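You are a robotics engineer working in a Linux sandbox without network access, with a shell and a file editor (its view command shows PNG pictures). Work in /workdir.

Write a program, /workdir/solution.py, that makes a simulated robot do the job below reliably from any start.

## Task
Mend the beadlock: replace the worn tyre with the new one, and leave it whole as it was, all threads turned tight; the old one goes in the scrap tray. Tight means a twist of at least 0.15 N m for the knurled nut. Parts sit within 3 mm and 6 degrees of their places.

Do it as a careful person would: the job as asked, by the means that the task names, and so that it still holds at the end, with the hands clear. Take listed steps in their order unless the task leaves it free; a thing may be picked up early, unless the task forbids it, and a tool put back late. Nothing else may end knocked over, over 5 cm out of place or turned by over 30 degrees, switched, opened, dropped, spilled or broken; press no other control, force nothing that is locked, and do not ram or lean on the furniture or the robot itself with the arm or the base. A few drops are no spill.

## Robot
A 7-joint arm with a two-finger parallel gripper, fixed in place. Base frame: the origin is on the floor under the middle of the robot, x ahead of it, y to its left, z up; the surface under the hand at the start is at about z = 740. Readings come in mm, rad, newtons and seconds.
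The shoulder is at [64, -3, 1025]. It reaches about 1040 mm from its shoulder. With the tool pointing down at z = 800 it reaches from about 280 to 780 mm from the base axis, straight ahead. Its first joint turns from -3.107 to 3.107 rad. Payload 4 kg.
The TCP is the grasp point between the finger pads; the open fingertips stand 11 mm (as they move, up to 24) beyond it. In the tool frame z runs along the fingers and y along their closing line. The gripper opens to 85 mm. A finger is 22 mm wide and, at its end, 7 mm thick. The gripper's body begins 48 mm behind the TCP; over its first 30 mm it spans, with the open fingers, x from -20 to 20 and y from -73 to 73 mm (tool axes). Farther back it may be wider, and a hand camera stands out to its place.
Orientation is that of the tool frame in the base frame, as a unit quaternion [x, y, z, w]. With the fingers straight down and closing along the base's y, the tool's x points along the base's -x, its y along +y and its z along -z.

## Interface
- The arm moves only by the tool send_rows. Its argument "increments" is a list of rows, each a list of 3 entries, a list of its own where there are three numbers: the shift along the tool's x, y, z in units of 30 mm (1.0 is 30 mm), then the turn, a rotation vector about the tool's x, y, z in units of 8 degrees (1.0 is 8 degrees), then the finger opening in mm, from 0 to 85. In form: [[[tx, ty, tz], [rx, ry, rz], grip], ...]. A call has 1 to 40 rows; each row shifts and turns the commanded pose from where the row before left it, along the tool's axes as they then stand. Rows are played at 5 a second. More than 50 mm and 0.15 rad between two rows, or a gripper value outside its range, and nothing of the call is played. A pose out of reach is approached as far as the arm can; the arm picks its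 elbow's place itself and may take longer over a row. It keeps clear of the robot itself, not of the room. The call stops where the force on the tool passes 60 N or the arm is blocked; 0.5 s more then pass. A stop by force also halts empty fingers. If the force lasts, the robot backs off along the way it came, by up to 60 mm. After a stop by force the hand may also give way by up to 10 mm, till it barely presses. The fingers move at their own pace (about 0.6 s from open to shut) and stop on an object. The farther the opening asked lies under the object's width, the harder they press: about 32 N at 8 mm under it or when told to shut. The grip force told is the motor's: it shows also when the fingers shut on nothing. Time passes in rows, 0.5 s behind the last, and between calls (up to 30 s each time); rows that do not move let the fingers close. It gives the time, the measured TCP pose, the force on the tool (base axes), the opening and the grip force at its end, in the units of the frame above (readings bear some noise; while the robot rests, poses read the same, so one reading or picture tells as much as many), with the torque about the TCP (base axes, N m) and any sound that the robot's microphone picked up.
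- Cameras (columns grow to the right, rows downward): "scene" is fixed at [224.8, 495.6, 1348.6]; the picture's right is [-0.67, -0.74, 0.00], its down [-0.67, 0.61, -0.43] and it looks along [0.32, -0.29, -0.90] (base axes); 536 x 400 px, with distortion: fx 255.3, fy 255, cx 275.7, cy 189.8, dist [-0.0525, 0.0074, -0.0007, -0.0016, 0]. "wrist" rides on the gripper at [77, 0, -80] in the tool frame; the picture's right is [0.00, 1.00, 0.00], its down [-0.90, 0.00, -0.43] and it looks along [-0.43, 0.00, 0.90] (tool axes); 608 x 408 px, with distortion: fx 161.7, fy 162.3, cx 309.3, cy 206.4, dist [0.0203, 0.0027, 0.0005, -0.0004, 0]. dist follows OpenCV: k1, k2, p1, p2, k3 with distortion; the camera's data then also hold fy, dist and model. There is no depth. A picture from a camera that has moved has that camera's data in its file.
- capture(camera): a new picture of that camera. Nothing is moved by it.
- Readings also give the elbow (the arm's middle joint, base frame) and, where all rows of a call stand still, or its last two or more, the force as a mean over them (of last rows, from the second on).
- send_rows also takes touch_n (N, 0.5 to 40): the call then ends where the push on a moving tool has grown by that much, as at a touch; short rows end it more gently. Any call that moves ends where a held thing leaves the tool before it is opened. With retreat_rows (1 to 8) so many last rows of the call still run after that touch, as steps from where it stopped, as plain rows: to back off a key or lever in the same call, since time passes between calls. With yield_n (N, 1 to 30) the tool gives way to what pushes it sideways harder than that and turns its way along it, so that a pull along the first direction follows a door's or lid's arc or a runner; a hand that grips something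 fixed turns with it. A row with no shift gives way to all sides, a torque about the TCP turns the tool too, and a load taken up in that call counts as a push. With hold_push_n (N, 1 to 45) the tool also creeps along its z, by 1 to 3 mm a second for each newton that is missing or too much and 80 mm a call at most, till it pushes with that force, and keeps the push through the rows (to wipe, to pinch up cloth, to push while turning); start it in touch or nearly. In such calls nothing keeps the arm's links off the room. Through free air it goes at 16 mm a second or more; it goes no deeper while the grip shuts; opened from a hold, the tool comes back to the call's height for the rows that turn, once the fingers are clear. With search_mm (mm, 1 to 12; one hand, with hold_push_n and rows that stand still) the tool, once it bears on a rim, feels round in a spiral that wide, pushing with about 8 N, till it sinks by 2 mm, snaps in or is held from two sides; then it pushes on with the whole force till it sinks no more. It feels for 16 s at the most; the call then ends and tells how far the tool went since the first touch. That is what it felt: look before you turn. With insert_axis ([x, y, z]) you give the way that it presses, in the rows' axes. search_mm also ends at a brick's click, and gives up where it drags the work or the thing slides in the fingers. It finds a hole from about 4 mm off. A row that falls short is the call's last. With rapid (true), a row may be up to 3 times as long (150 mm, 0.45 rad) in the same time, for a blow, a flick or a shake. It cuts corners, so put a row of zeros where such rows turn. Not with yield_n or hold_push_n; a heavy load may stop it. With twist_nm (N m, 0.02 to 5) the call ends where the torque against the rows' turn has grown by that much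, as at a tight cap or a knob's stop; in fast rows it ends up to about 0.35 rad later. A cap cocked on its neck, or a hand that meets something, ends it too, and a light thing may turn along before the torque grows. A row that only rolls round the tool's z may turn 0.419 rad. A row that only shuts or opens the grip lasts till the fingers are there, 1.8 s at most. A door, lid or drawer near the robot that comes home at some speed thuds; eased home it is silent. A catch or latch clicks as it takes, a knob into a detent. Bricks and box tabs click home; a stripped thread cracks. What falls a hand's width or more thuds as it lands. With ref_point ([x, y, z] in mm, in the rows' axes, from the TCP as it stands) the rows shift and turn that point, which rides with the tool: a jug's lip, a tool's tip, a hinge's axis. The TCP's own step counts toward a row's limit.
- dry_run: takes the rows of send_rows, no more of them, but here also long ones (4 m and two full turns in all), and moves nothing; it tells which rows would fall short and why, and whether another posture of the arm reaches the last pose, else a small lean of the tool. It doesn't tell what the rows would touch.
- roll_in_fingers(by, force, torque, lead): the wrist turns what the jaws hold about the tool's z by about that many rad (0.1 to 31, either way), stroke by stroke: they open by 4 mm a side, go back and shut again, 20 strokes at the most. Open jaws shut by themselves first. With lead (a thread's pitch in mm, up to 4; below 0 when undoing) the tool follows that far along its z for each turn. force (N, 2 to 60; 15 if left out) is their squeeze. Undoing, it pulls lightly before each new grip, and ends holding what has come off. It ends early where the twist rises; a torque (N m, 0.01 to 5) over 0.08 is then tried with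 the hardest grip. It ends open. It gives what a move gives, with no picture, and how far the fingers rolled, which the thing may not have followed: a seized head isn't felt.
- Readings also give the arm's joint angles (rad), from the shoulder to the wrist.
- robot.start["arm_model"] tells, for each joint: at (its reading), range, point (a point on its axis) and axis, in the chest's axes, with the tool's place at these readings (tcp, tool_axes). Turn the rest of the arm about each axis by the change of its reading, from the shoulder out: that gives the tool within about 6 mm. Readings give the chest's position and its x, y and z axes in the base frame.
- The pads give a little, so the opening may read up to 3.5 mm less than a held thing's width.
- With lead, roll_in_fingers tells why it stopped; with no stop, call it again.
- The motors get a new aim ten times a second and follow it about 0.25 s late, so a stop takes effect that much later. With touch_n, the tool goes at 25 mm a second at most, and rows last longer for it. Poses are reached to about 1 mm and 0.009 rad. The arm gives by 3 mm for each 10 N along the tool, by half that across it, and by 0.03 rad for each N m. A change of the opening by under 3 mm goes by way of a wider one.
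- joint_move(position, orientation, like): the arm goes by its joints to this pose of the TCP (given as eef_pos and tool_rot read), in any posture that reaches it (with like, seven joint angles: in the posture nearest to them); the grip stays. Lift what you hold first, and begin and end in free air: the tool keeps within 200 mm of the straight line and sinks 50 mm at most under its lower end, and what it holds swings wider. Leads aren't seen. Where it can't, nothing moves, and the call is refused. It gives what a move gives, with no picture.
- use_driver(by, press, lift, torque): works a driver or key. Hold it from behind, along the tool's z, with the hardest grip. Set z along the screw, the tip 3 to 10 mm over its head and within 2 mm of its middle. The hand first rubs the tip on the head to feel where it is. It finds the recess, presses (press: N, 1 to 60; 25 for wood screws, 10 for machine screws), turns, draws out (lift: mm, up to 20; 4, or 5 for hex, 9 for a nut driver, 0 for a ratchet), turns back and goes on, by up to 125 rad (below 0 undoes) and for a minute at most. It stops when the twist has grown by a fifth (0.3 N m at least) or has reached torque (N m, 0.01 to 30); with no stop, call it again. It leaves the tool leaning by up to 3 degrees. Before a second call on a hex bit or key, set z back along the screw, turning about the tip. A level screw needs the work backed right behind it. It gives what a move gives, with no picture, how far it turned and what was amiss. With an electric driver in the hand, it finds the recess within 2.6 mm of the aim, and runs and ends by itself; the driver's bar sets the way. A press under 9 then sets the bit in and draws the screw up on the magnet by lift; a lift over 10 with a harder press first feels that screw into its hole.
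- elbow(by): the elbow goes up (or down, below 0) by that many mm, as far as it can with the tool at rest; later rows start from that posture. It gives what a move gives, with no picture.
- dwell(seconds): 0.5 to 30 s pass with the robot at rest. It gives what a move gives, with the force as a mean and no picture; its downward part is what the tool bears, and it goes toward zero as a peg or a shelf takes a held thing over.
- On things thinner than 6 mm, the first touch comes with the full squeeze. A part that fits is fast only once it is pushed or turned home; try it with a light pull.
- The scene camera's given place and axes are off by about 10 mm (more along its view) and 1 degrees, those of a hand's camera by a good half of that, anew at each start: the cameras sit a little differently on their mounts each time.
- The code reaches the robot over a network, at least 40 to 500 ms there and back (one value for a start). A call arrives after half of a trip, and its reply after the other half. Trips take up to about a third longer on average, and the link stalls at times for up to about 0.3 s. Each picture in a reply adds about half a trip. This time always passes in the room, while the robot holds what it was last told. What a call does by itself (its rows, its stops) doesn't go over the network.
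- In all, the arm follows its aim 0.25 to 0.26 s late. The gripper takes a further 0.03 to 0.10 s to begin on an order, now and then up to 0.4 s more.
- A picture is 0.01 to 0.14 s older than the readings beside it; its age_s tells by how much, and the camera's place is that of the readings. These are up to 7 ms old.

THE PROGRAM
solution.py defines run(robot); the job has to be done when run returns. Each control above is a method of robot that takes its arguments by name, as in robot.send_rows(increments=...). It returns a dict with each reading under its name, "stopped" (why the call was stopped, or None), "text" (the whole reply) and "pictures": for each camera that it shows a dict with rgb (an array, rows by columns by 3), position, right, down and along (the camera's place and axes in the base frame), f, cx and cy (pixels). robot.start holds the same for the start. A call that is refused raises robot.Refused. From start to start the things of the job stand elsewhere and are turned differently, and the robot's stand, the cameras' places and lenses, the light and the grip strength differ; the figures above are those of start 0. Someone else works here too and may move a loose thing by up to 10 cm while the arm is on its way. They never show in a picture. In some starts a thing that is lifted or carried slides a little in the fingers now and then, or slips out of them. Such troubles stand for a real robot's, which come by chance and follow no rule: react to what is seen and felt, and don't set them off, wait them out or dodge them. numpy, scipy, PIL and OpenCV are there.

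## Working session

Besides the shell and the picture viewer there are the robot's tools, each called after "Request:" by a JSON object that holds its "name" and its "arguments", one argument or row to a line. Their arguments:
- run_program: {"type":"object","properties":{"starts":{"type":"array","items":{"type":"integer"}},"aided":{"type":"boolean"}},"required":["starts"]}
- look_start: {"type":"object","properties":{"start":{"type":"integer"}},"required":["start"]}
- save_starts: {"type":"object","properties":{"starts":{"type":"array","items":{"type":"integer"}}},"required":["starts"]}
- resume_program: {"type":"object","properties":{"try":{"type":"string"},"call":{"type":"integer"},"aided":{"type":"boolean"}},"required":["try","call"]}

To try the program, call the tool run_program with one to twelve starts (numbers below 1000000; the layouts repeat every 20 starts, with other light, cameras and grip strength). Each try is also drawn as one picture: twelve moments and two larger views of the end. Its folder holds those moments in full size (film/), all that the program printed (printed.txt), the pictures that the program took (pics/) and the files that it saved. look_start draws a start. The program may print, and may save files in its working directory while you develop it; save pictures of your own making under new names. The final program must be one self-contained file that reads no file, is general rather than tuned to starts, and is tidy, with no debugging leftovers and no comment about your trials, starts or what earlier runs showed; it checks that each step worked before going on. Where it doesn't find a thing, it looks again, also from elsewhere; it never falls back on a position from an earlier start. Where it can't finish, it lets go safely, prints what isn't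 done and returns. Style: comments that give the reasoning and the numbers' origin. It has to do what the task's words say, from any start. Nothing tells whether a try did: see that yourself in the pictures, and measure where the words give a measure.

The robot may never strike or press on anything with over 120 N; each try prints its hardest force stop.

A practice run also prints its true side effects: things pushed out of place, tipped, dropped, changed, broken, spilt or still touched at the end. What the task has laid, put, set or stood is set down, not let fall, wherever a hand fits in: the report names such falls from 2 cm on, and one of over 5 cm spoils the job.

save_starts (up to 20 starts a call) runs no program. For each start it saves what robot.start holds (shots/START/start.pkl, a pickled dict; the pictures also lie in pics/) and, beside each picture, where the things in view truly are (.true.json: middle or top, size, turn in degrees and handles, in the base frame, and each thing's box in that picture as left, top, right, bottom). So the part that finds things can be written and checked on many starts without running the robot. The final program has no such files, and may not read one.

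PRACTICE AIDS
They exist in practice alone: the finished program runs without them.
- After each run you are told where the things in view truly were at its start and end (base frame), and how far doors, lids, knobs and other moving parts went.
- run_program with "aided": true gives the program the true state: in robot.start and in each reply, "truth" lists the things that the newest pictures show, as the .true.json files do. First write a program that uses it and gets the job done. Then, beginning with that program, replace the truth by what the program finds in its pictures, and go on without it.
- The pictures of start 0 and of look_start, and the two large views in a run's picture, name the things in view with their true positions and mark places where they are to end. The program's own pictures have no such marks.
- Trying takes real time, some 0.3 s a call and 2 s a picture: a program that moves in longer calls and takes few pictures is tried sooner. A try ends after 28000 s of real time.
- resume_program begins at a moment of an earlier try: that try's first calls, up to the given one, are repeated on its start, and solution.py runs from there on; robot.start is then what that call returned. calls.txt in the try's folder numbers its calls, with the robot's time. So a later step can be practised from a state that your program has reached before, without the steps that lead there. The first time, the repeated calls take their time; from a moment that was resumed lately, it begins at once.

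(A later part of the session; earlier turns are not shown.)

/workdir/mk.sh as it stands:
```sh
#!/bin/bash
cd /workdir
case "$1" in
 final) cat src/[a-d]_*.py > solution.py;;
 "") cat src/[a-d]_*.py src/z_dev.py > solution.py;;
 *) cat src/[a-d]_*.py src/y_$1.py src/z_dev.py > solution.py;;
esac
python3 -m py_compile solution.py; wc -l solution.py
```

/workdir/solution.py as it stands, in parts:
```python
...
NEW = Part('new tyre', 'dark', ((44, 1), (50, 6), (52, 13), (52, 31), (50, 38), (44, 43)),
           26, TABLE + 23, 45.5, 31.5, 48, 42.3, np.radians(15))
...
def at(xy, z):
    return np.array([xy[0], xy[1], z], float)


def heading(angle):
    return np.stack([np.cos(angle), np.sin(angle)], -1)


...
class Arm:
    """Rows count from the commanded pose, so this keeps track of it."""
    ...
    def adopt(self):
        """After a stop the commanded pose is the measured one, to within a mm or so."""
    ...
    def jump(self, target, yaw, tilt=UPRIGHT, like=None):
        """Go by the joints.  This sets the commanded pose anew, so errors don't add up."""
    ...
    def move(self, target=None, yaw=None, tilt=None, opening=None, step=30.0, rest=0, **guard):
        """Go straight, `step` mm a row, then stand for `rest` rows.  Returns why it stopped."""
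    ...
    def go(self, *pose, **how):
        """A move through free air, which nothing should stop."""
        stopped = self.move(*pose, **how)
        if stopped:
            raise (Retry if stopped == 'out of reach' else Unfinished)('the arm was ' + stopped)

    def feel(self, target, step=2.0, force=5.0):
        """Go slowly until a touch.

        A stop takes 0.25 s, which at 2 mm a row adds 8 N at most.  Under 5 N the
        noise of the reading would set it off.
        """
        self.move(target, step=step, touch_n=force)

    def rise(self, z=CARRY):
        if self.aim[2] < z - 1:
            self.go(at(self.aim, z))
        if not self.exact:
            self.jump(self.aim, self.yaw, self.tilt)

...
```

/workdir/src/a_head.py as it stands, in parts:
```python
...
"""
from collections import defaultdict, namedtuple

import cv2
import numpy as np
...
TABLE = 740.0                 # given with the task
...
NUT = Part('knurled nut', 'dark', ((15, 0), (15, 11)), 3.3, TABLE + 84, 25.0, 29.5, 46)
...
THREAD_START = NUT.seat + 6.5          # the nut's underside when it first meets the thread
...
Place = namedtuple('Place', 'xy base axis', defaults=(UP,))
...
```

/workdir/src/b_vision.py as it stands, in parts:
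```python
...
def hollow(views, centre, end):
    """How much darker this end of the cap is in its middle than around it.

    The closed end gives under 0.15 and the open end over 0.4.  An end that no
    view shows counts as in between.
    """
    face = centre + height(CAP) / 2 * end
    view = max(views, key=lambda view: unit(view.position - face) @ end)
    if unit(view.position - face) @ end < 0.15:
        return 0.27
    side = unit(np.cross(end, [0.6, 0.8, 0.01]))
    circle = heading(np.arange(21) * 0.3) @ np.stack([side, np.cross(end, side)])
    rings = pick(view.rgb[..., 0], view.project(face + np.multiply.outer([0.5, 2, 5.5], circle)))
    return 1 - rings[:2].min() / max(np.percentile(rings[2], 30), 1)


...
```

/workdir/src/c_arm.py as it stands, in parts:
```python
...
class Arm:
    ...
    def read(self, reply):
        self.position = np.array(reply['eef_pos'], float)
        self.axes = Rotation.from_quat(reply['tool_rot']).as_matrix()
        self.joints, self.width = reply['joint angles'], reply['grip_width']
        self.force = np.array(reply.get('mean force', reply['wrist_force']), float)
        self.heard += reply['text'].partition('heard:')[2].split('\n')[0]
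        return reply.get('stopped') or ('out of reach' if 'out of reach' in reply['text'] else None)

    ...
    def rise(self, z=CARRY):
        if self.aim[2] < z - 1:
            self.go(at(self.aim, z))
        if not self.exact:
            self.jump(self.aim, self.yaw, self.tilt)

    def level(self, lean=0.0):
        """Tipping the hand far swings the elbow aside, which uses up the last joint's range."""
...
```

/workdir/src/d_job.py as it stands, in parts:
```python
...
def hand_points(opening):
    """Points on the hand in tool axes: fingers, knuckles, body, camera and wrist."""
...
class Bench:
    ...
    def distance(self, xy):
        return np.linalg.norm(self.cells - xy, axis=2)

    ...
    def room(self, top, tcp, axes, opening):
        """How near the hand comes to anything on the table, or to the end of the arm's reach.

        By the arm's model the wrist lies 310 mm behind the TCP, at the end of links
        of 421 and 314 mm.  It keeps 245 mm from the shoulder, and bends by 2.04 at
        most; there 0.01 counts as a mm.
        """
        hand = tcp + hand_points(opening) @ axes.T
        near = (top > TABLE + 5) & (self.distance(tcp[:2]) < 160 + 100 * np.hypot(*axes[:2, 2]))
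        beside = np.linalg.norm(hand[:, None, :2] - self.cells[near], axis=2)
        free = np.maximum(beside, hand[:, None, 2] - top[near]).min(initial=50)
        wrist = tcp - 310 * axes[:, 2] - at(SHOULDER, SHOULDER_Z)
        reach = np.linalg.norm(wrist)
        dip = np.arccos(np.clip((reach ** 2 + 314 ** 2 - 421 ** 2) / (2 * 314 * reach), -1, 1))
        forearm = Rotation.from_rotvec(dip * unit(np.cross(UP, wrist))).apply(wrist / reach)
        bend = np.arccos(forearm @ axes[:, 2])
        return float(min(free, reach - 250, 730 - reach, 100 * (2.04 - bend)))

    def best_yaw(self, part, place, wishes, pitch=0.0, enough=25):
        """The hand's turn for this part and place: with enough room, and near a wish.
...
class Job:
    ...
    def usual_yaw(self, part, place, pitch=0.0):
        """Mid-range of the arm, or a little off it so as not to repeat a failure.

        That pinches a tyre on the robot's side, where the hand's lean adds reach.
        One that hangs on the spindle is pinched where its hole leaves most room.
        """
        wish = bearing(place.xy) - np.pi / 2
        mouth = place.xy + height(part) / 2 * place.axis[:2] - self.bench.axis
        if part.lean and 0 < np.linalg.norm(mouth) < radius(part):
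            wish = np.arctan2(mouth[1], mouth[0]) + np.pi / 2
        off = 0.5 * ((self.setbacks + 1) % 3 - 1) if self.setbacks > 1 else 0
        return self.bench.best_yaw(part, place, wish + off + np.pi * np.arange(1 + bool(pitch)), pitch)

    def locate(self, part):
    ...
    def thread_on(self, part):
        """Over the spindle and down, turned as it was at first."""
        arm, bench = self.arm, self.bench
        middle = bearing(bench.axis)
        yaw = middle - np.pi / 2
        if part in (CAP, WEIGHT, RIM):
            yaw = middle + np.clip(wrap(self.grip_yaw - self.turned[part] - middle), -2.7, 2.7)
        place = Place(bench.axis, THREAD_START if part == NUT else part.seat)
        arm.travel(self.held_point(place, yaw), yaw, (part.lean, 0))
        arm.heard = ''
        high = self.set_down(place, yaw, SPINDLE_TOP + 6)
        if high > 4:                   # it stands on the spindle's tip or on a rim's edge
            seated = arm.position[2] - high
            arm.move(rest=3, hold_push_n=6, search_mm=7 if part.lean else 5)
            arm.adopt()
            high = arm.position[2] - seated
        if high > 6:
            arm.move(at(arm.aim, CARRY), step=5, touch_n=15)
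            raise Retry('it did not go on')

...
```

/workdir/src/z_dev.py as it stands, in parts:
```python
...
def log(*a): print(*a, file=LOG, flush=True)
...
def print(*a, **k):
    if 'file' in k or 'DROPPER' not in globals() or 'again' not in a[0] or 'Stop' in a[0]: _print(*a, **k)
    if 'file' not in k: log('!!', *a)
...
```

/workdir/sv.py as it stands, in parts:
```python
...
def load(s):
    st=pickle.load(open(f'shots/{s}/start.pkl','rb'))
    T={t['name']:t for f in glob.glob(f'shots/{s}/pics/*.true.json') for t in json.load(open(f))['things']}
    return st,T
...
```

```bash
cd /workdir; grep -n ">> put_on new" -A28 runs/035_start6/log.txt | cut -c1-200 | sed 's/inn\[.*\(new\[[^]]*\] y[-0-9]* t[0-9]*\).*/\1/' | head -32; grep -n "set_down (.*;795.0)" -B3 -A8 runs/035_start6/log.txt | cut -c1-200
```

```text
223:>> put_on new tyre
224-     best_yaw new tyre (200.7,461.6;740.0) [-0.3] 0.00 = -0.29 
225-165 t485 send 7r g48  -> 180.3 390.4 904.3 y-0.29 F -0.3 -0.1 -0.0 w48.2 j3 0.2 j7 -1.4 
226-166 PIC new[201,462,762] y179 t0
227-     find_part new tyre [200.7 461.6] 160 = (200.5,462.6;740.0) 
228-     best_yaw new tyre (200.5,462.6;740.0) [-0.3] 0.00 = -0.29 
229-167 t487 send 3r g48  -> 180.0 391.3 904.0 y-0.29 F 0.2 -0.2 0.1 w48.2 j3 0.2 j7 -1.4 
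230-168 t488 send 4r g48  -> 184.0 407.8 827.4 y-0.29 F 0.0 -0.8 -0.4 w48.2  
231-169 t491 send 10r g48 touch_n=7 -> 187.2 419.5 783.8 y-0.29 F 0.1 0.4 0.3 w48.2  
232-170 t492 send 2r g38  -> 188.3 421.8 785.0 y-0.29 F 0.3 0.1 1.0 w38.0  
233-171 t494 send 4r g0  -> 188.3 421.4 784.9 y-0.29 F 0.2 -1.2 2.3 w31.8  
234-172 t496 send 6r g0 touch_n=15 -> 188.4 423.0 812.4 y-0.29 F -0.3 -0.1 -0.3 w30.5  
235-173 t497 send 4r g0  -> 187.7 422.3 905.7 y-0.29 F -0.7 -0.4 -1.7 w30.5 j3 0.2 j7 -1.4 
236-174 t499 send 7r g0  -> 308.9 429.9 904.9 y-0.51 F -0.1 0.2 -0.7 w30.5 j3 0.3 j7 -1.4 
237-175 t500 send 2r g0  -> 308.7 429.1 896.7 y-0.51 F -0.4 0.1 -0.7 w29.7 j3 0.3 j7 -1.4 
238-176 t504 send 16r g0 touch_n=5 -> 309.8 430.9 820.3 y-0.51 F -0.9 -0.5 1.5 w29.7 j3 0.2 j7 -1.3 
239-177 t505 send 10r g0 touch_n=5.0 -> 309.6 430.4 820.1 y-0.51 F 0.0 0.3 0.7 w29.7 j3 0.2 j7 -1.3 stopped in row 3: TOUCH
240-     set_down (330.0,466.8;763.0) -0.52 851.00 = 11.99 
241-178 t515 send 3r g0 hold_push_n=6 search_mm=7 -> 306.1 424.1 805.7 y-0.52 F -1.8 -2.4 3.7 w28.9  the tool went since the first touch: [-3.4, -6.3, -14.2] / stopped in row 3: it sank and bears agai
242-179 t516 send 2r g40  -> 306.1 424.1 805.7 y-0.52 F -0.2 0.1 -0.1 w39.7  
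243-180 t518 send 1r g48  -> 304.2 421.7 804.8 y-0.52 F 0.6 -0.3 -0.5 w48.1  
244-181 t519 send 4r g48  -> 299.7 410.3 848.5 y-0.52 F 0.3 0.7 -0.2 w48.1 j3 0.2 j7 -1.3 
245-182 t520 send 2r g48  -> 298.1 409.3 904.7 y-0.52 F 0.8 -0.3 0.2 w48.1 j3 0.3 j7 -1.4 
246-183 t521 join  -> 299.9 410.8 904.9 y-0.52 F -0.8 -0.2 -1.0 w48.1 j3 0.3 j7 -1.4 
247-     best_yaw new tyre (330.0,466.8;763.0) [-0.5] 0.00 = -0.52 
248-184 t523 send 3r g48  -> 296.8 407.8 905.0 y-0.51 F 0.1 0.3 0.1 w48.1 j3 0.3 j7 -1.4 
249-185 PIC new[328,463,791] y166 t11
250-     level_on_spindle new tyre [330.  466.8] = 765.06 
251->> put_on outer rim
389-296 t802 send 31r g0  -> 331.2 467.2 904.8 y3.07 F -0.1 -0.1 -0.7 w20.1 j3 0.5 j7 2.3 
390-297 t803 send 2r g0  -> 331.8 467.4 887.5 y3.07 F 0.6 0.0 -0.8 w20.1 j3 0.4 j7 2.3 
391-298 t810 send 32r g0 touch_n=5.0 -> 331.3 467.0 835.0 y3.07 F 0.6 -0.4 0.0 w20.1 j3 0.4 j7 2.3 stopped in row 29: TOUCH
392:     set_down (330.0,466.8;795.0) 3.07 851.00 = 3.30 
393-299 t811 send 3r g33  -> 331.3 467.0 835.0 y3.07 F 0.0 -0.2 -0.1 w33.1 j3 0.4 j7 2.3 
394-300 t812 send 3r g33  -> 331.7 466.3 880.6 y3.07 F 0.2 0.1 0.1 w33.1 j3 0.4 j7 2.3 
395-301 t813 send 1r g33  -> 331.8 466.6 905.9 y3.07 F 0.2 -0.6 -1.2 w33.1 j3 0.4 j7 2.2 
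396-302 t814 join  -> 331.4 467.5 905.3 y3.07 F 1.0 -0.2 -0.2 w33.1 j3 0.4 j7 2.2 
397-     best_yaw outer rim (330.0,466.8;795.0) [-0.5] 0.00 = -0.59 
398-303 t821 send 29r g60  -> 331.9 467.9 905.0 y-0.59 F 0.0 0.2 0.2 w60.5 j3 1.2 j7 -1.0 
399-304 PIC inn[330,467,772] y5 t0 new[330,467,785] y166 t0 rim[330,467,806] y-147 t0 wgt[399,367,743] y13 t0 nut[259,371,745] y169 t180 cap[330,346,746] y-21 t0 worn[528,480,766] y-10 t0 tray[525,480
400-     level_on_spindle outer rim [330.  466.8] = 797.21 
```

```bash
cd /workdir; cat src/x_exp2.py src/x_exp3.py; python3 - <<'E'
import pickle
p=pickle.load(open('runs/035_start6/p185.pkl','rb'))
for t in p['truth']:
    if 'tyre' in t['name'] or 'inner' in t['name']: print(t)
E
ls start0/pics; head -5 runs/035_start6/calls.txt; sed -n 172,180p runs/035_start6/calls.txt | cut -c1-150
```

```text
def run(robot):
    job = Job(robot); arm = job.arm; arm.opening = 0.0
    z = arm.position[2]
    arm.move(arm.aim + 12 * UP, step=1.5, touch_n=8); arm.go(rest=3); job.eye.look()
    if arm.position[2] > z + 9: return
    arm.go(at(arm.aim, z), rest=2)
    arm.roll(7); job.eye.look()
    for _ in range(2):
        if 'come off' in arm.roll(-31): break
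    job.eye.look()

def run(robot):
    arm = Arm(robot); xy = np.array([430., 380.])
    arm.jump(at(xy, 930), 0.0, like=[0.8, 0.6, 0, 1.3, 0, 1.2, -0.8]); arm.go(opening=30, rest=3)
    for yaw, pitches in ((0.0, (0, 60, 70, 75, 80, 85)), (np.pi, (-35, -45, -55, -65))):
        arm.go(at(xy, 900), yaw, UPRIGHT)
        for p in pitches:
            arm.go(at(xy, 850), yaw, (0, np.radians(p)))
            s = arm.move(at(xy, 735), step=4, touch_n=5)
            print(p, 'z %.1f' % arm.position[2], 'F', np.round(arm.force, 1), 'lever', np.round(robot.dwell(seconds=0.5)['torque'], 2), s and s[:40])
            arm.rise(850)
    arm.go(at(xy, 930), None, UPRIGHT)
{'name': 'inner rim', 'centre': [330.0, 467.0, 772.0], 'size': [58.0, 56.0, 17.0], 'yaw': 5.0, 'tilt': 0, 'foot_top_z': [764.0, 781.0]}
{'name': 'new tyre', 'centre': [328.0, 463.0, 791.0], 'size': [105.0, 103.0, 44.0], 'yaw': 166.0, 'tilt': 11, 'foot_top_z': [757.0, 824.0]}
{'name': 'worn tyre', 'centre': [528.0, 480.0, 766.0], 'size': [105.0, 103.0, 44.0], 'yaw': -10.0, 'tilt': 0, 'foot_top_z': [744.0, 788.0]}
000_scene.json
000_scene.png
000_wrist.json
000_wrist.png
1 0.1 s capture
2 2.9 s joint_move
3 3.7 s send_rows
4 3.8 s capture
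5 5.2 s send_rows
172 495.6 s send_rows
173 497.0 s send_rows
174 499.1 s send_rows
175 500.1 s send_rows
176 503.9 s send_rows
177 505.1 s send_rows
178 515.3 s send_rows
179 516.5 s send_rows
180 517.9 s send_rows
```

```bash
cd /workdir; cat > src/x_exp4.py <<'E'

def run(robot):
    arm = Arm(robot); arm.opening = 0.0; arm.tilt = (NEW.lean, 0); arm.adopt()
    axis = np.array([330.0, 466.8]); yaw = arm.yaw; out = heading(yaw - np.pi / 2); across = heading(yaw)
    def show():
        t = [t for t in robot.capture(camera='wrist')['truth'] if t['name'] == 'new tyre'][0]
        d = np.array(t['centre'][:2]) - axis; p = arm.position[:2] - axis
        print('high %.1f tcp %.1f %.1f | tyre out %.1f across %.1f z %.0f tilt %d | F out %.1f across %.1f z %.1f w %.1f' % (arm.position[2] - 808.5, p @ out - 42.3, p @ across, d @ out, d @ across, t['centre'][2] - 785, t['tilt'], arm.force[:2] @ out, arm.force[:2] @ across, arm.force[2], arm.width))
    show()
    xy = axis + (42.3 + SHIFT) * out
    arm.jump(at(xy, 895), yaw, (NEW.lean, 0))
    for h in (40, 28, 24, 21, 18, 15, 12, 9, 6, 3, 0, -2):
        arm.move(at(xy, 808.5 + h), step=5, rest=3); show()
        if arm.force[2] > 12: break
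SHIFT = 0
E
cat src/[a-d]_*.py src/x_exp4.py > solution.py
```

```text
(no output)
```

Request:
{"name": "resume_program", "arguments": {
  "try": "035_start6",
  "call": 175,
  "aided": true
}}

```text
start 6: the program ran to its end; ended at 521 s after 24 calls; force stops 0; side effects: ty tyre is still touched; picture: runs/036_start6/film.png
truly, at the start (base frame, mm): inner rim middle [330.0, 467.0, 772.0], turned 0.0 degrees; new tyre middle [201.0, 462.0, 762.0], turned 179.0 degrees; outer rim middle [330.0, 467.0, 806.0], turned 0.0 degrees; knurled nut middle [330.0, 467.0, 830.0], turned 0.0 degrees; hub cap middle [330.0, 467.0, 842.0], turned 0.0 degrees; worn tyre middle [330.0, 467.0, 785.0], turned 0.0 degrees; scrap tray top [526.0, 480.0, 744.0], turned 14.0 degrees; leaflet middle [391.0, 701.0, 873.0], turned -6.0 degrees
truly, at the end (base frame, mm): inner rim middle [330.0, 467.0, 773.0], turned 0.0 degrees; new tyre middle [329.0, 465.0, 803.0], turned 167.0 degrees; outer rim middle [490.0, 305.0, 751.0], turned 39.0 degrees; brass hub weight middle [399.0, 367.0, 743.0], turned 13.0 degrees; knurled nut middle [259.0, 371.0, 745.0], turned 169.0 degrees; hub cap middle [330.0, 346.0, 746.0], turned -21.0 degrees; worn tyre middle [528.0, 480.0, 766.0], turned -10.0 degrees; scrap tray top [525.0, 480.0, 744.0], turned 14.0 degrees; scrap tray middle [525.0, 480.0, 753.0], turned 14.0 degrees; leaflet middle [391.0, 701.0, 873.0], turned -6.0 degrees; green jerry can middle [694.0, 517.0, 764.0], turned -7.0 degrees; thumb nut middle [707.0, 447.0, 748.0], turned 0.0 degrees; sand ladder middle [720.0, 383.0, 752.0], turned 0.0 degrees; ladder rest middle [720.0, 352.0, 745.0], turned 0.0 degrees; sand ladder middle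 [720.0, 321.0, 752.0], turned 0.0 degrees
high 88.2 tcp 1.0 -0.0 | tyre out -0.2 across -0.1 z 92 tilt 8 | F out 0.2 across 0.1 z -0.5 w 30.0
high 40.6 tcp -0.9 0.5 | tyre out -1.5 across 0.3 z 44 tilt 8 | F out -0.0 across 0.1 z -0.8 w 30.0
high 27.2 tcp -0.4 0.0 | tyre out -1.5 across 0.3 z 31 tilt 8 | F out 0.1 across -0.1 z -0.8 w 30.0
high 23.7 tcp -0.5 1.0 | tyre out -1.5 across 0.3 z 28 tilt 8 | F out 0.2 across 0.1 z -1.2 w 30.0
high 20.1 tcp -0.1 0.4 | tyre out -1.5 across 0.3 z 24 tilt 8 | F out 0.2 across -0.1 z -0.9 w 30.0
high 17.7 tcp 0.6 0.0 | tyre out -0.2 across -0.1 z 22 tilt 8 | F out 0.1 across -0.0 z -1.1 w 30.0
high 14.5 tcp 0.7 0.1 | tyre out -0.2 across -0.1 z 19 tilt 8 | F out 0.0 across 0.1 z -1.2 w 30.0
high 11.8 tcp 0.0 0.3 | tyre out -1.0 across -0.6 z 16 tilt 8 | F out -0.1 across 0.3 z -0.8 w 30.0
high 11.2 tcp 0.3 0.2 | tyre out -1.0 across -0.6 z 15 tilt 8 | F out 1.2 across 0.3 z 3.4 w 30.0
high 10.9 tcp 0.5 0.1 | tyre out -0.2 across -0.1 z 15 tilt 8 | F out 3.7 across -0.1 z 8.7 w 30.0
high 7.8 tcp 2.3 0.0 | tyre out 1.2 across -0.5 z 18 tilt 15 | F out 6.7 across -0.3 z 10.1 w 28.4
high 7.7 tcp 2.4 -0.0 | tyre out 2.1 across 0.0 z 18 tilt 15 | F out 9.8 across 0.1 z 16.1 w 28.4
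```

```bash
cd /workdir; for d in runs/02[67]_start* runs/03[1-5]_start*; do python3 - $d <<'E'
import sys,re
d=sys.argv[1]
try: L=open(d+'/log.txt').read().split('\n')
except: sys.exit()
for i,l in enumerate(L):
    m=re.search(r'set_down \(.*;763.0\).*= (.*)',l)
    if m:
        ws=[re.search(r' w([\d.]+)',k)[1] for k in L[i-9:i] if ' g0 ' in k and ' w' in k]
        print('%-12s high %6s'%(d[5:],m[1]), ' '.join(ws))
E
done | sort -k3 -n
```

```text
035_start3   high -0.77  31.5 31.5 31.5 30.9 30.9 30.9 30.9
027_start4   high -0.60  30.7 30.7 30.7 30.7 30.7 30.5 30.5
032_start3   high -0.60  31.5 31.5 31.5 31.5 31.5 31.5 31.5
032_start7   high -0.58  31.2 31.2 31.2 31.2 31.2 31.2 31.2
032_start4   high -0.56  30.5 30.5 30.5 30.5 29.9 29.9 29.9
031_start3   high -0.41  32.0 32.0 31.6 31.6 31.6 31.6 31.6
026_start8   high -0.40  32.2 31.6 31.6 31.6 31.6 31.6 31.6
027_start11  high -0.40  31.9 31.5 31.5 31.1 31.1 31.1 31.1
032_start1   high -0.24  31.2 31.2 31.2 31.2 31.2 31.2 31.0
026_start7   high -0.20  31.5 31.5 31.5 31.5 31.5 31.5 31.5
032_start5   high -0.18  31.7 31.7 31.7 31.7 31.7 31.7 31.7
027_start10  high -0.10  31.9 31.9 31.9 31.9 31.9 31.9 31.9
027_start5   high -0.10  31.4 31.4 31.4 31.4 31.4 31.4 31.4
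027_start15  high  0.00  31.2 31.2 31.2 31.2 30.6 30.6 30.6
035_start8   high  0.20  31.5 31.5 31.5 31.5 31.5 31.5 31.5
027_start0   high  0.40  32.2 32.2 31.6 31.6 31.6 31.6 31.6
027_start3   high  7.10  31.6 31.6 31.6 31.6 31.1 31.1 31.1
035_start8   high  7.84  32.0 31.5 31.5 31.5 31.5 31.5 31.5
034_start7   high  8.70  29.5 29.5 29.5 29.5 29.5 29.5 29.4
032_start2   high  8.71  31.5 31.0 31.0 31.0 31.0 31.0 31.0
026_start2   high  9.00  31.3 31.2 30.7 30.7 30.7 30.7 30.7
027_start6   high  9.10  31.6 30.6 30.3 30.3 30.3 30.3 30.3
027_start12  high 10.40  31.0 29.6 29.6 29.6 29.6 29.6 29.2
027_start9   high 10.60  31.5 31.1 31.1 31.1 31.1 30.8 30.8
027_start1   high 10.70  31.3 31.3 31.3 30.0 30.0 30.0 30.0
027_start14  high 10.90  30.9 30.0 30.0 29.4 29.4 29.4 29.4
034_start1   high 11.38  30.3 30.3 30.3 30.3 30.3 29.2 29.2
035_start6   high 11.99  31.8 30.5 30.5 30.5 29.7 29.7 29.7
```

```bash
cd /workdir; cat > src/x_exp4.py <<'E'

def run(robot):
    arm = Arm(robot); arm.opening = 0.0; arm.tilt = (NEW.lean, 0); arm.adopt()
    tr = {t['name']: t for t in robot.capture(camera='wrist')['truth']}
    yaw = arm.yaw; out = heading(yaw - np.pi / 2); across = heading(yaw)
    axis = AXES[np.linalg.norm(AXES - (arm.position[:2] - 42.3 * out), axis=1).argmin()]
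    def show(tag=''):
        t = [t for t in robot.capture(camera='wrist')['truth'] if t['name'] == 'new tyre'][0]
        d = np.array(t['centre'][:2]) - axis; p = arm.position[:2] - axis
        print(tag, 'high %.1f tcp %.1f %.1f | tyre %.1f %.1f z %.0f tilt %d | F %.1f %.1f %.1f w %.1f' % (arm.position[2] - 808.5, p @ out - 42.3, p @ across, d @ out, d @ across, t['centre'][2] - 785, t['tilt'], arm.force[:2] @ out, arm.force[:2] @ across, arm.force[2], arm.width))
    show()
    for shift in SHIFTS:
        xy = axis + (42.3 + shift) * out
        arm.jump(at(xy, 895), yaw, (NEW.lean, 0))
        arm.go(at(xy, 835), step=20, rest=1)
        arm.feel(at(xy, 800)); show('shift %.1f' % shift)
        arm.move(at(arm.aim, 840), step=5); arm.rise(895)
SHIFTS = (1.5, 2.5, 3.5, 4.5, 1.5, 0)
AXES = np.array([[330.0, 466.8], [417.2, -379.9], [416.9, -330.2], [330.3, 567.0]])
E
cat src/[a-d]_*.py src/x_exp4.py > solution.py; for d in 032_start3 035_start8; do grep "set_down (.*;763.0)" -B4 runs/$d/log.txt | head -5 | cut -c1-100; done
```

```text
223 t622 send 7r g0  -> 385.3 -301.0 905.5 y-2.32 F -0.2 -0.4 -0.7 w31.5 
224 t623 send 2r g0  -> 385.6 -301.0 897.2 y-2.32 F 0.4 -0.7 -1.6 w31.5 
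225 t627 send 16r g0 touch_n=5 -> 385.7 -301.5 821.2 y-2.32 F -0.1 -0.7 -0.3 w31.5 
226 t629 send 10r g0 touch_n=5.0 -> 385.2 -301.6 808.7 y-2.32 F -0.5 -0.1 0.9 w31.5 stopped in row 9
     set_down (416.8,-330.3;763.0) -2.32 851.00 = -0.60 
184 t542 send 7r g0  -> 388.5 -347.8 904.9 y-2.39 F -0.4 -0.6 -1.0 w31.5 j3 0.4 j7 -1.3 
185 t543 send 2r g0  -> 389.0 -348.0 896.3 y-2.39 F -0.5 0.9 -0.3 w31.5 j3 0.4 j7 -1.3 
186 t546 send 16r g0 touch_n=5 -> 388.7 -348.2 820.9 y-2.39 F 1.1 0.9 -1.5 w31.5 j3 0.3 j7 -1.1 
187 t548 send 10r g0 touch_n=5.0 -> 388.5 -348.6 816.7 y-2.39 F 0.2 0.0 -0.8 w31.5 j3 0.3 j7 -1.1 st
     set_down (417.2,-379.9;763.0) -2.39 851.00 = 7.84 
```

Request:
{"name": "resume_program", "arguments": {
  "try": "035_start6",
  "call": 175,
  "aided": true
}}

```text
start 6: the program ran to its end; ended at 558 s after 44 calls; force stops 0; side effects: ty tyre is still touched; picture: runs/037_start6/film.png
truly, at the start (base frame, mm): inner rim middle [330.0, 467.0, 772.0], turned 0.0 degrees; new tyre middle [201.0, 462.0, 762.0], turned 179.0 degrees; outer rim middle [330.0, 467.0, 806.0], turned 0.0 degrees; knurled nut middle [330.0, 467.0, 830.0], turned 0.0 degrees; hub cap middle [330.0, 467.0, 842.0], turned 0.0 degrees; worn tyre middle [330.0, 467.0, 785.0], turned 0.0 degrees; scrap tray top [526.0, 480.0, 744.0], turned 14.0 degrees; leaflet middle [391.0, 701.0, 873.0], turned -6.0 degrees
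truly, at the end (base frame, mm): inner rim middle [330.0, 467.0, 772.0], turned -3.0 degrees; new tyre middle [330.0, 467.0, 877.0], turned 167.0 degrees; outer rim middle [490.0, 305.0, 751.0], turned 39.0 degrees; brass hub weight middle [399.0, 367.0, 743.0], turned 13.0 degrees; knurled nut middle [259.0, 371.0, 745.0], turned 169.0 degrees; hub cap middle [330.0, 346.0, 746.0], turned -21.0 degrees; worn tyre middle [528.0, 480.0, 766.0], turned -10.0 degrees; scrap tray top [525.0, 480.0, 744.0], turned 14.0 degrees; scrap tray middle [525.0, 480.0, 753.0], turned 14.0 degrees; leaflet middle [391.0, 701.0, 873.0], turned -6.0 degrees; green jerry can middle [694.0, 517.0, 764.0], turned -7.0 degrees; thumb nut middle [707.0, 447.0, 748.0], turned 0.0 degrees; sand ladder middle [720.0, 383.0, 752.0], turned 0.0 degrees; ladder rest middle [720.0, 352.0, 745.0], turned 0.0 degrees; sand ladder middle [720.0, 321.0, 752.0], turned 0.0 degrees
 high 88.2 tcp 1.0 -0.0 | tyre -0.2 -0.1 z 92 tilt 8 | F 0.2 0.1 -0.5 w 30.0
shift 1.5 high 10.4 tcp 1.6 -0.8 | tyre 0.3 -1.0 z 14 tilt 8 | F -0.2 -0.6 -1.2 w 30.0
shift 2.5 high -0.9 tcp 2.7 0.2 | tyre 2.1 0.0 z 3 tilt 8 | F 0.6 0.5 -0.5 w 30.0
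shift 3.5 high -1.0 tcp 3.4 0.2 | tyre 2.1 0.0 z 3 tilt 8 | F 1.8 -0.1 0.0 w 30.0
shift 4.5 high -0.9 tcp 3.8 0.1 | tyre 2.1 0.0 z 4 tilt 9 | F -0.5 0.2 0.4 w 30.0
shift 1.5 high 10.3 tcp 1.9 -0.1 | tyre 1.2 -0.5 z 15 tilt 9 | F -0.7 -0.4 -1.6 w 30.0
shift 0.0 high 11.4 tcp 0.5 0.2 | tyre -0.2 -0.1 z 16 tilt 9 | F 0.8 0.2 0.5 w 30.0
```

```bash
cd /workdir; sed -i 's/^SHIFTS = .*/SHIFTS = (0, 1.5, 2.5, 3.5, 4.5, -1)/' src/x_exp4.py; cat src/[a-d]_*.py src/x_exp4.py > solution.py
```

```text
(no output)
```

Request:
{"name": "resume_program", "arguments": {
  "try": "035_start8",
  "call": 185,
  "aided": true
}}

```text
start 8: the program ran to its end; ended at 609 s after 44 calls; force stops 0; side effects: ty tyre is still touched; picture: runs/038_start8/film.png
truly, at the start (base frame, mm): inner rim middle [417.0, -380.0, 772.0], turned -90.0 degrees; new tyre middle [516.0, -255.0, 762.0], turned 3.0 degrees; outer rim middle [417.0, -380.0, 806.0], turned -90.0 degrees; knurled nut middle [417.0, -380.0, 830.0], turned -90.0 degrees; hub cap middle [417.0, -380.0, 842.0], turned -90.0 degrees; worn tyre middle [417.0, -380.0, 785.0], turned -90.0 degrees; scrap tray top [366.0, -559.0, 744.0], turned -113.0 degrees
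truly, at the end (base frame, mm): inner rim middle [417.0, -380.0, 772.0], turned -92.0 degrees; new tyre middle [418.0, -380.0, 875.0], turned -14.0 degrees; outer rim middle [317.0, -220.0, 751.0], turned -135.0 degrees; brass hub weight middle [313.0, -316.0, 743.0], turned -143.0 degrees; knurled nut middle [383.0, -266.0, 745.0], turned 9.0 degrees; hub cap middle [298.0, -380.0, 746.0], turned -101.0 degrees; worn tyre middle [366.0, -560.0, 766.0], turned -117.0 degrees; scrap tray top [366.0, -559.0, 744.0], turned -114.0 degrees; scrap tray middle [366.0, -559.0, 753.0], turned -114.0 degrees; leaflet middle [738.0, -410.0, 873.0], turned -79.0 degrees; green jerry can middle [467.0, -744.0, 764.0], turned -97.0 degrees; thumb nut middle [397.0, -757.0, 748.0], turned -90.0 degrees; sand ladder middle [333.0, -770.0, 752.0], turned -90.0 degrees
 high 87.8 tcp 0.3 -1.2 | tyre -0.6 -1.9 z 89 tilt 2 | F -0.1 -0.1 -2.4 w 31.7
shift 0.0 high -0.3 tcp 0.3 -0.3 | tyre -0.6 -0.5 z 1 tilt 3 | F 0.5 -0.1 -0.6 w 31.3
shift 1.5 high -0.4 tcp 1.7 -0.1 | tyre 0.8 -0.5 z 1 tilt 3 | F 0.6 0.0 0.0 w 31.3
shift 2.5 high -0.2 tcp 2.0 0.2 | tyre 2.2 -0.4 z 1 tilt 3 | F -0.4 0.3 0.7 w 31.3
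shift 3.5 high -0.6 tcp 3.0 0.0 | tyre 2.2 -0.4 z 2 tilt 4 | F -0.2 0.1 -0.4 w 30.7
shift 4.5 high -0.4 tcp 3.7 0.1 | tyre 2.2 -0.4 z 3 tilt 7 | F -0.3 0.6 0.7 w 30.5
shift -1.0 high 12.2 tcp -0.6 0.5 | tyre -1.3 0.2 z 15 tilt 7 | F 0.6 -0.1 0.7 w 30.5
```

Request:
{"name": "resume_program", "arguments": {
  "try": "032_start3",
  "call": 224,
  "aided": true
}}

```text
start 3: the program ran to its end; ended at 686 s after 44 calls; force stops 0; side effects: ty tyre is still touched; picture: runs/039_start3/film.png
truly, at the start (base frame, mm): inner rim middle [417.0, -330.0, 772.0], turned -90.0 degrees; new tyre middle [472.0, -186.0, 762.0], turned -95.0 degrees; outer rim middle [417.0, -330.0, 806.0], turned -90.0 degrees; brass hub weight middle [417.0, -330.0, 820.0], turned -90.0 degrees; knurled nut middle [417.0, -330.0, 830.0], turned -90.0 degrees; hub cap middle [417.0, -330.0, 842.0], turned -90.0 degrees; worn tyre middle [417.0, -330.0, 785.0], turned -90.0 degrees; scrap tray top [359.0, -487.0, 744.0], turned -96.0 degrees; red fuse middle [509.0, 179.0, 756.0], turned -90.0 degrees; narrow terminal plug middle [565.0, 183.0, 758.0], turned -90.0 degrees; relay middle [619.0, 187.0, 761.0], turned -90.0 degrees; fuse holder middle [567.0, 217.0, 747.0], turned -90.0 degrees; blue fuse middle [509.0, 255.0, 756.0], turned -90.0 degrees; wide terminal plug middle [565.0, 243.0, 758.0], turned -90.0 degrees; radio module middle [619.0, 245.0, 754.0], turned -90.0 degrees
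truly, at the end (base frame, mm): inner rim middle [417.0, -330.0, 772.0], turned -88.0 degrees; new tyre middle [418.0, -330.0, 874.0], turned -113.0 degrees; outer rim middle [341.0, -214.0, 751.0], turned -59.0 degrees; brass hub weight middle [434.0, -121.0, 743.0], turned 78.0 degrees; knurled nut middle [303.0, -325.0, 745.0], turned -97.0 degrees; hub cap middle [489.0, -425.0, 746.0], turned 15.0 degrees; worn tyre middle [357.0, -488.0, 766.0], turned -98.0 degrees; scrap tray top [358.0, -487.0, 744.0], turned -96.0 degrees; scrap tray middle [358.0, -487.0, 753.0], turned -96.0 degrees; leaflet middle [745.0, -390.0, 873.0], turned -100.0 degrees; green jerry can middle [467.0, -694.0, 764.0], turned -97.0 degrees
 high 88.8 tcp 0.4 -0.0 | tyre 0.7 -1.0 z 89 tilt 2 | F -0.7 0.2 -0.2 w 31.6
shift 0.0 high 0.0 tcp 0.2 0.5 | tyre 0.1 -0.2 z 1 tilt 3 | F -0.3 0.2 -0.3 w 31.1
shift 1.5 high -0.1 tcp 1.9 0.2 | tyre 1.5 -0.3 z 1 tilt 3 | F 0.0 0.6 1.2 w 31.1
shift 2.5 high -0.1 tcp 2.0 0.2 | tyre 1.5 -0.3 z 1 tilt 3 | F -0.2 -0.7 1.1 w 31.1
shift 3.5 high 0.0 tcp 3.0 0.3 | tyre 2.9 -0.3 z 2 tilt 5 | F -1.1 0.1 0.7 w 31.0
shift 4.5 high -0.2 tcp 3.8 0.5 | tyre 2.9 -0.3 z 3 tilt 8 | F -0.6 0.1 0.0 w 29.8
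shift -1.0 high 12.5 tcp 0.3 -0.3 | tyre -0.7 -0.9 z 15 tilt 7 | F 0.3 -0.2 0.1 w 29.8
```

```bash
cd /workdir; for d in runs/03[1-5]_start*; do python3 - $d <<'E'
import sys,re
d=sys.argv[1]
try: L=open(d+'/log.txt').read().split('\n')
except: sys.exit()
t=None
for i,l in enumerate(L):
    m=re.search(r'cap\[[^]]*\] y\S+ t(\d+)',l)
    if m: t=m[1]
    if 'find_fallen hub cap' in l and 'hollow' in L[i-1] and 'examine' in L[i+1]:
        print(d[5:], 'true tilt',t, L[i-2].split('=')[-1], L[i-1].split('=')[-1], L[i+1].split('=')[1])
E
done; awk 'length>100{print FILENAME": "FNR}' src/[a-d]_*.py
```

```text
031_start3 true tilt 0  -0.06   0.27   (417.0,-330.3;838.8) (6.9s)
031_start4 true tilt 90  -0.01   0.31   (349.8,346.5;743.2 tilt 90 az -50) (6.7s)
031_start4 true tilt 0  -0.01   0.27   (381.6,288.8;740.0) (6.8s)
031_start5 true tilt 0  -0.09   0.27   (432.1,413.4;740.0) (6.7s)
032_start0 true tilt 180  0.58   0.27   (328.6,490.9;809.1 tilt 171 az 116) (9.4s)
032_start0 true tilt 180  0.73   0.27   (329.0,490.6;811.2 tilt 170 az -139) (10.0s)
032_start0 true tilt 180  0.61   0.27   (328.7,490.7;811.2 tilt 173 az 20) (9.6s)
032_start0 true tilt 180  0.68   0.27   (328.8,490.5;811.1 tilt 173 az -174) (9.2s)
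032_start0 true tilt 180  0.48   0.27   (328.9,490.6;810.9 tilt 174 az 136) (9.5s)
032_start0 true tilt 180  0.67   0.27   (328.7,490.7;811.3 tilt 177 az 36) (9.7s)
032_start0 true tilt 180  0.69   0.27   (299.9,409.2;743.7 tilt 176 az -68) (8.3s)
032_start0 true tilt 85  0.29   -0.00   (320.3,399.8;743.0 tilt 92 az 162) (8.8s)
032_start0 true tilt 0  -0.05   0.27   (321.6,401.4;740.0) (8.1s)
032_start1 true tilt 4  -0.05   0.27   (386.9,-454.9;809.1) (9.3s)
032_start1 true tilt 0  -0.04   0.27   (321.0,-502.3;740.0) (9.6s)
032_start2 true tilt 180  0.63   0.27   (257.0,475.9;743.2 tilt 179 az -114) (9.6s)
032_start2 true tilt 180  0.70   0.27   (203.7,456.5;743.2 tilt 179 az -27) (9.5s)
032_start2 true tilt 90  0.11   0.17   (219.8,448.7;742.9 tilt 90 az 159) (9.6s)
032_start2 true tilt 0  -0.07   0.27   (221.9,454.1;740.0) (9.5s)
032_start4 true tilt 0  -0.09   0.27   (328.9,443.0;808.5) (8.0s)
032_start4 true tilt 0  -0.05   0.27   (328.9,443.0;808.4) (8.2s)
032_start4 true tilt 0  -0.08   0.27   (329.0,443.1;808.4) (8.0s)
032_start4 true tilt 0  -0.02   0.27   (328.8,443.0;808.2) (8.1s)
032_start4 true tilt 0  -0.07   0.27   (328.8,442.7;808.5) (8.1s)
032_start4 true tilt 0  -0.01   0.27   (328.9,442.9;808.4) (8.2s)
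032_start4 true tilt 0  -0.12   0.27   (329.0,442.9;808.4) (8.5s)
032_start5 true tilt 2  -0.04   0.27   (432.2,482.5;809.5) (9.5s)
032_start5 true tilt 0  -0.02   0.27   (429.9,396.8;740.0) (9.5s)
032_start6 true tilt 0  -0.06   0.27   (327.1,363.6;740.0) (9.6s)
034_start1 true tilt 90  0.40   -0.12   (220.1,-511.6;743.9 tilt 93 az 9) (8.3s)
034_start1 true tilt 0  -0.03   0.27   (331.4,-499.4;740.0) (8.6s)
034_start3 true tilt 1  -0.29   0.27   (433.2,-357.0;809.5 tilt 68 az -102) (8.5s)
034_start3 true tilt 90  0.20   0.04   (305.4,-346.3;742.5 tilt 90 az -99) (9.0s)
034_start6 true tilt 1  -0.06   0.27   (330.0,434.9;809.1) (8.8s)
034_start6 true tilt 0  -0.02   0.27   (329.6,347.1;740.0) (8.2s)
034_start7 true tilt 0  -0.14   0.27   (327.6,487.3;740.0) (8.7s)
034_start7 true tilt 0  -0.04   0.27   (331.5,447.7;740.0) (8.4s)
034_start7 true tilt 85  0.59   0.26   (388.5,503.7;743.2 tilt 94 az -56) (8.4s)
034_start7 true tilt 180  0.73   0.27   (341.3,448.8;743.3 tilt 178 az -33) (8.3s)
034_start7 true tilt 90  0.16   0.26   (346.9,450.0;743.0 tilt 87 az 5) (8.2s)
034_start7 true tilt 90  0.09   0.28   (349.3,450.2;743.3 tilt 90 az 131) (8.8s)
034_start7 true tilt 0  -0.08   0.27   (341.5,449.1;740.0) (8.4s)
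034_start7 true tilt 0  -0.03   0.27   (330.5,567.0;837.4) (8.5s)
src/d_job.py: 275
```

```bash
cd /workdir; python3 - <<'E'
import re
def sub(f,a,b):
    s=open(f).read(); assert s.count(a)==1,(f,a,s.count(a)); open(f,'w').write(s.replace(a,b))
sub('src/b_vision.py','''    The closed end gives under 0.15 and the open end over 0.4.  An end that no
    view shows counts as in between.''','''    Face on, the closed end gives about 0 and the open end over 0.45.  An end that
    no view shows counts as in between.''')
sub('src/d_job.py','''        return self.bench.best_yaw(part, place, wish + off + np.pi * np.arange(1 + bool(pitch)), pitch)
''','''        wishes = [wish + off, wish + off + np.pi] if pitch else [wish + off]
        return self.bench.best_yaw(part, place, wishes, pitch)
''')
sub('src/d_job.py','''        place = Place(bench.axis, THREAD_START if part == NUT else part.seat)
''','''        # A pinched tyre creeps towards square with the leaning jaws.  At 8 degrees, that
        # takes the hole in its underside 3 mm farther from the hand.
        allowance = 2.5 * heading(yaw - np.pi / 2) if part.lean else 0
        place = Place(bench.axis + allowance, THREAD_START if part == NUT else part.seat)
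''')
sub('src/d_job.py','''        of 421 and 314 mm.  It keeps 245 mm from the shoulder, and bends by 2.04 at
        most; there 0.01 counts as a mm.''','''        of 421 and 314 mm.  It keeps 245 mm from the shoulder, and more with the hand
        tipped, for the robot's body.  It bends by 2.04 at most; 0.01 counts as a mm.''')
sub('src/d_job.py','''        hand = tcp + hand_points(opening) @ axes.T
        near = (top > TABLE + 5) & (self.distance(tcp[:2]) < 160 + 100 * np.hypot(*axes[:2, 2]))
''','''        hand, slant = tcp + hand_points(opening) @ axes.T, np.hypot(*axes[:2, 2])
        near = (top > TABLE + 5) & (self.distance(tcp[:2]) < 160 + 100 * slant)
''')
sub('src/d_job.py','''reach - 250, 730 - reach''','''reach - 250 - 70 * slant ** 2, 730 - reach''')
sub('src/c_arm.py','''        if not self.exact:
            self.jump(self.aim, self.yaw, self.tilt)
''','''        if not self.exact:
            with suppress(self.robot.Refused):         # then the small error stays for now
                self.jump(self.aim, self.yaw, self.tilt)
''')
sub('src/a_head.py','''from collections import defaultdict, namedtuple
''','''from collections import defaultdict, namedtuple
from contextlib import suppress
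''')
E
./mk.sh
```

```text
1568 solution.py
```

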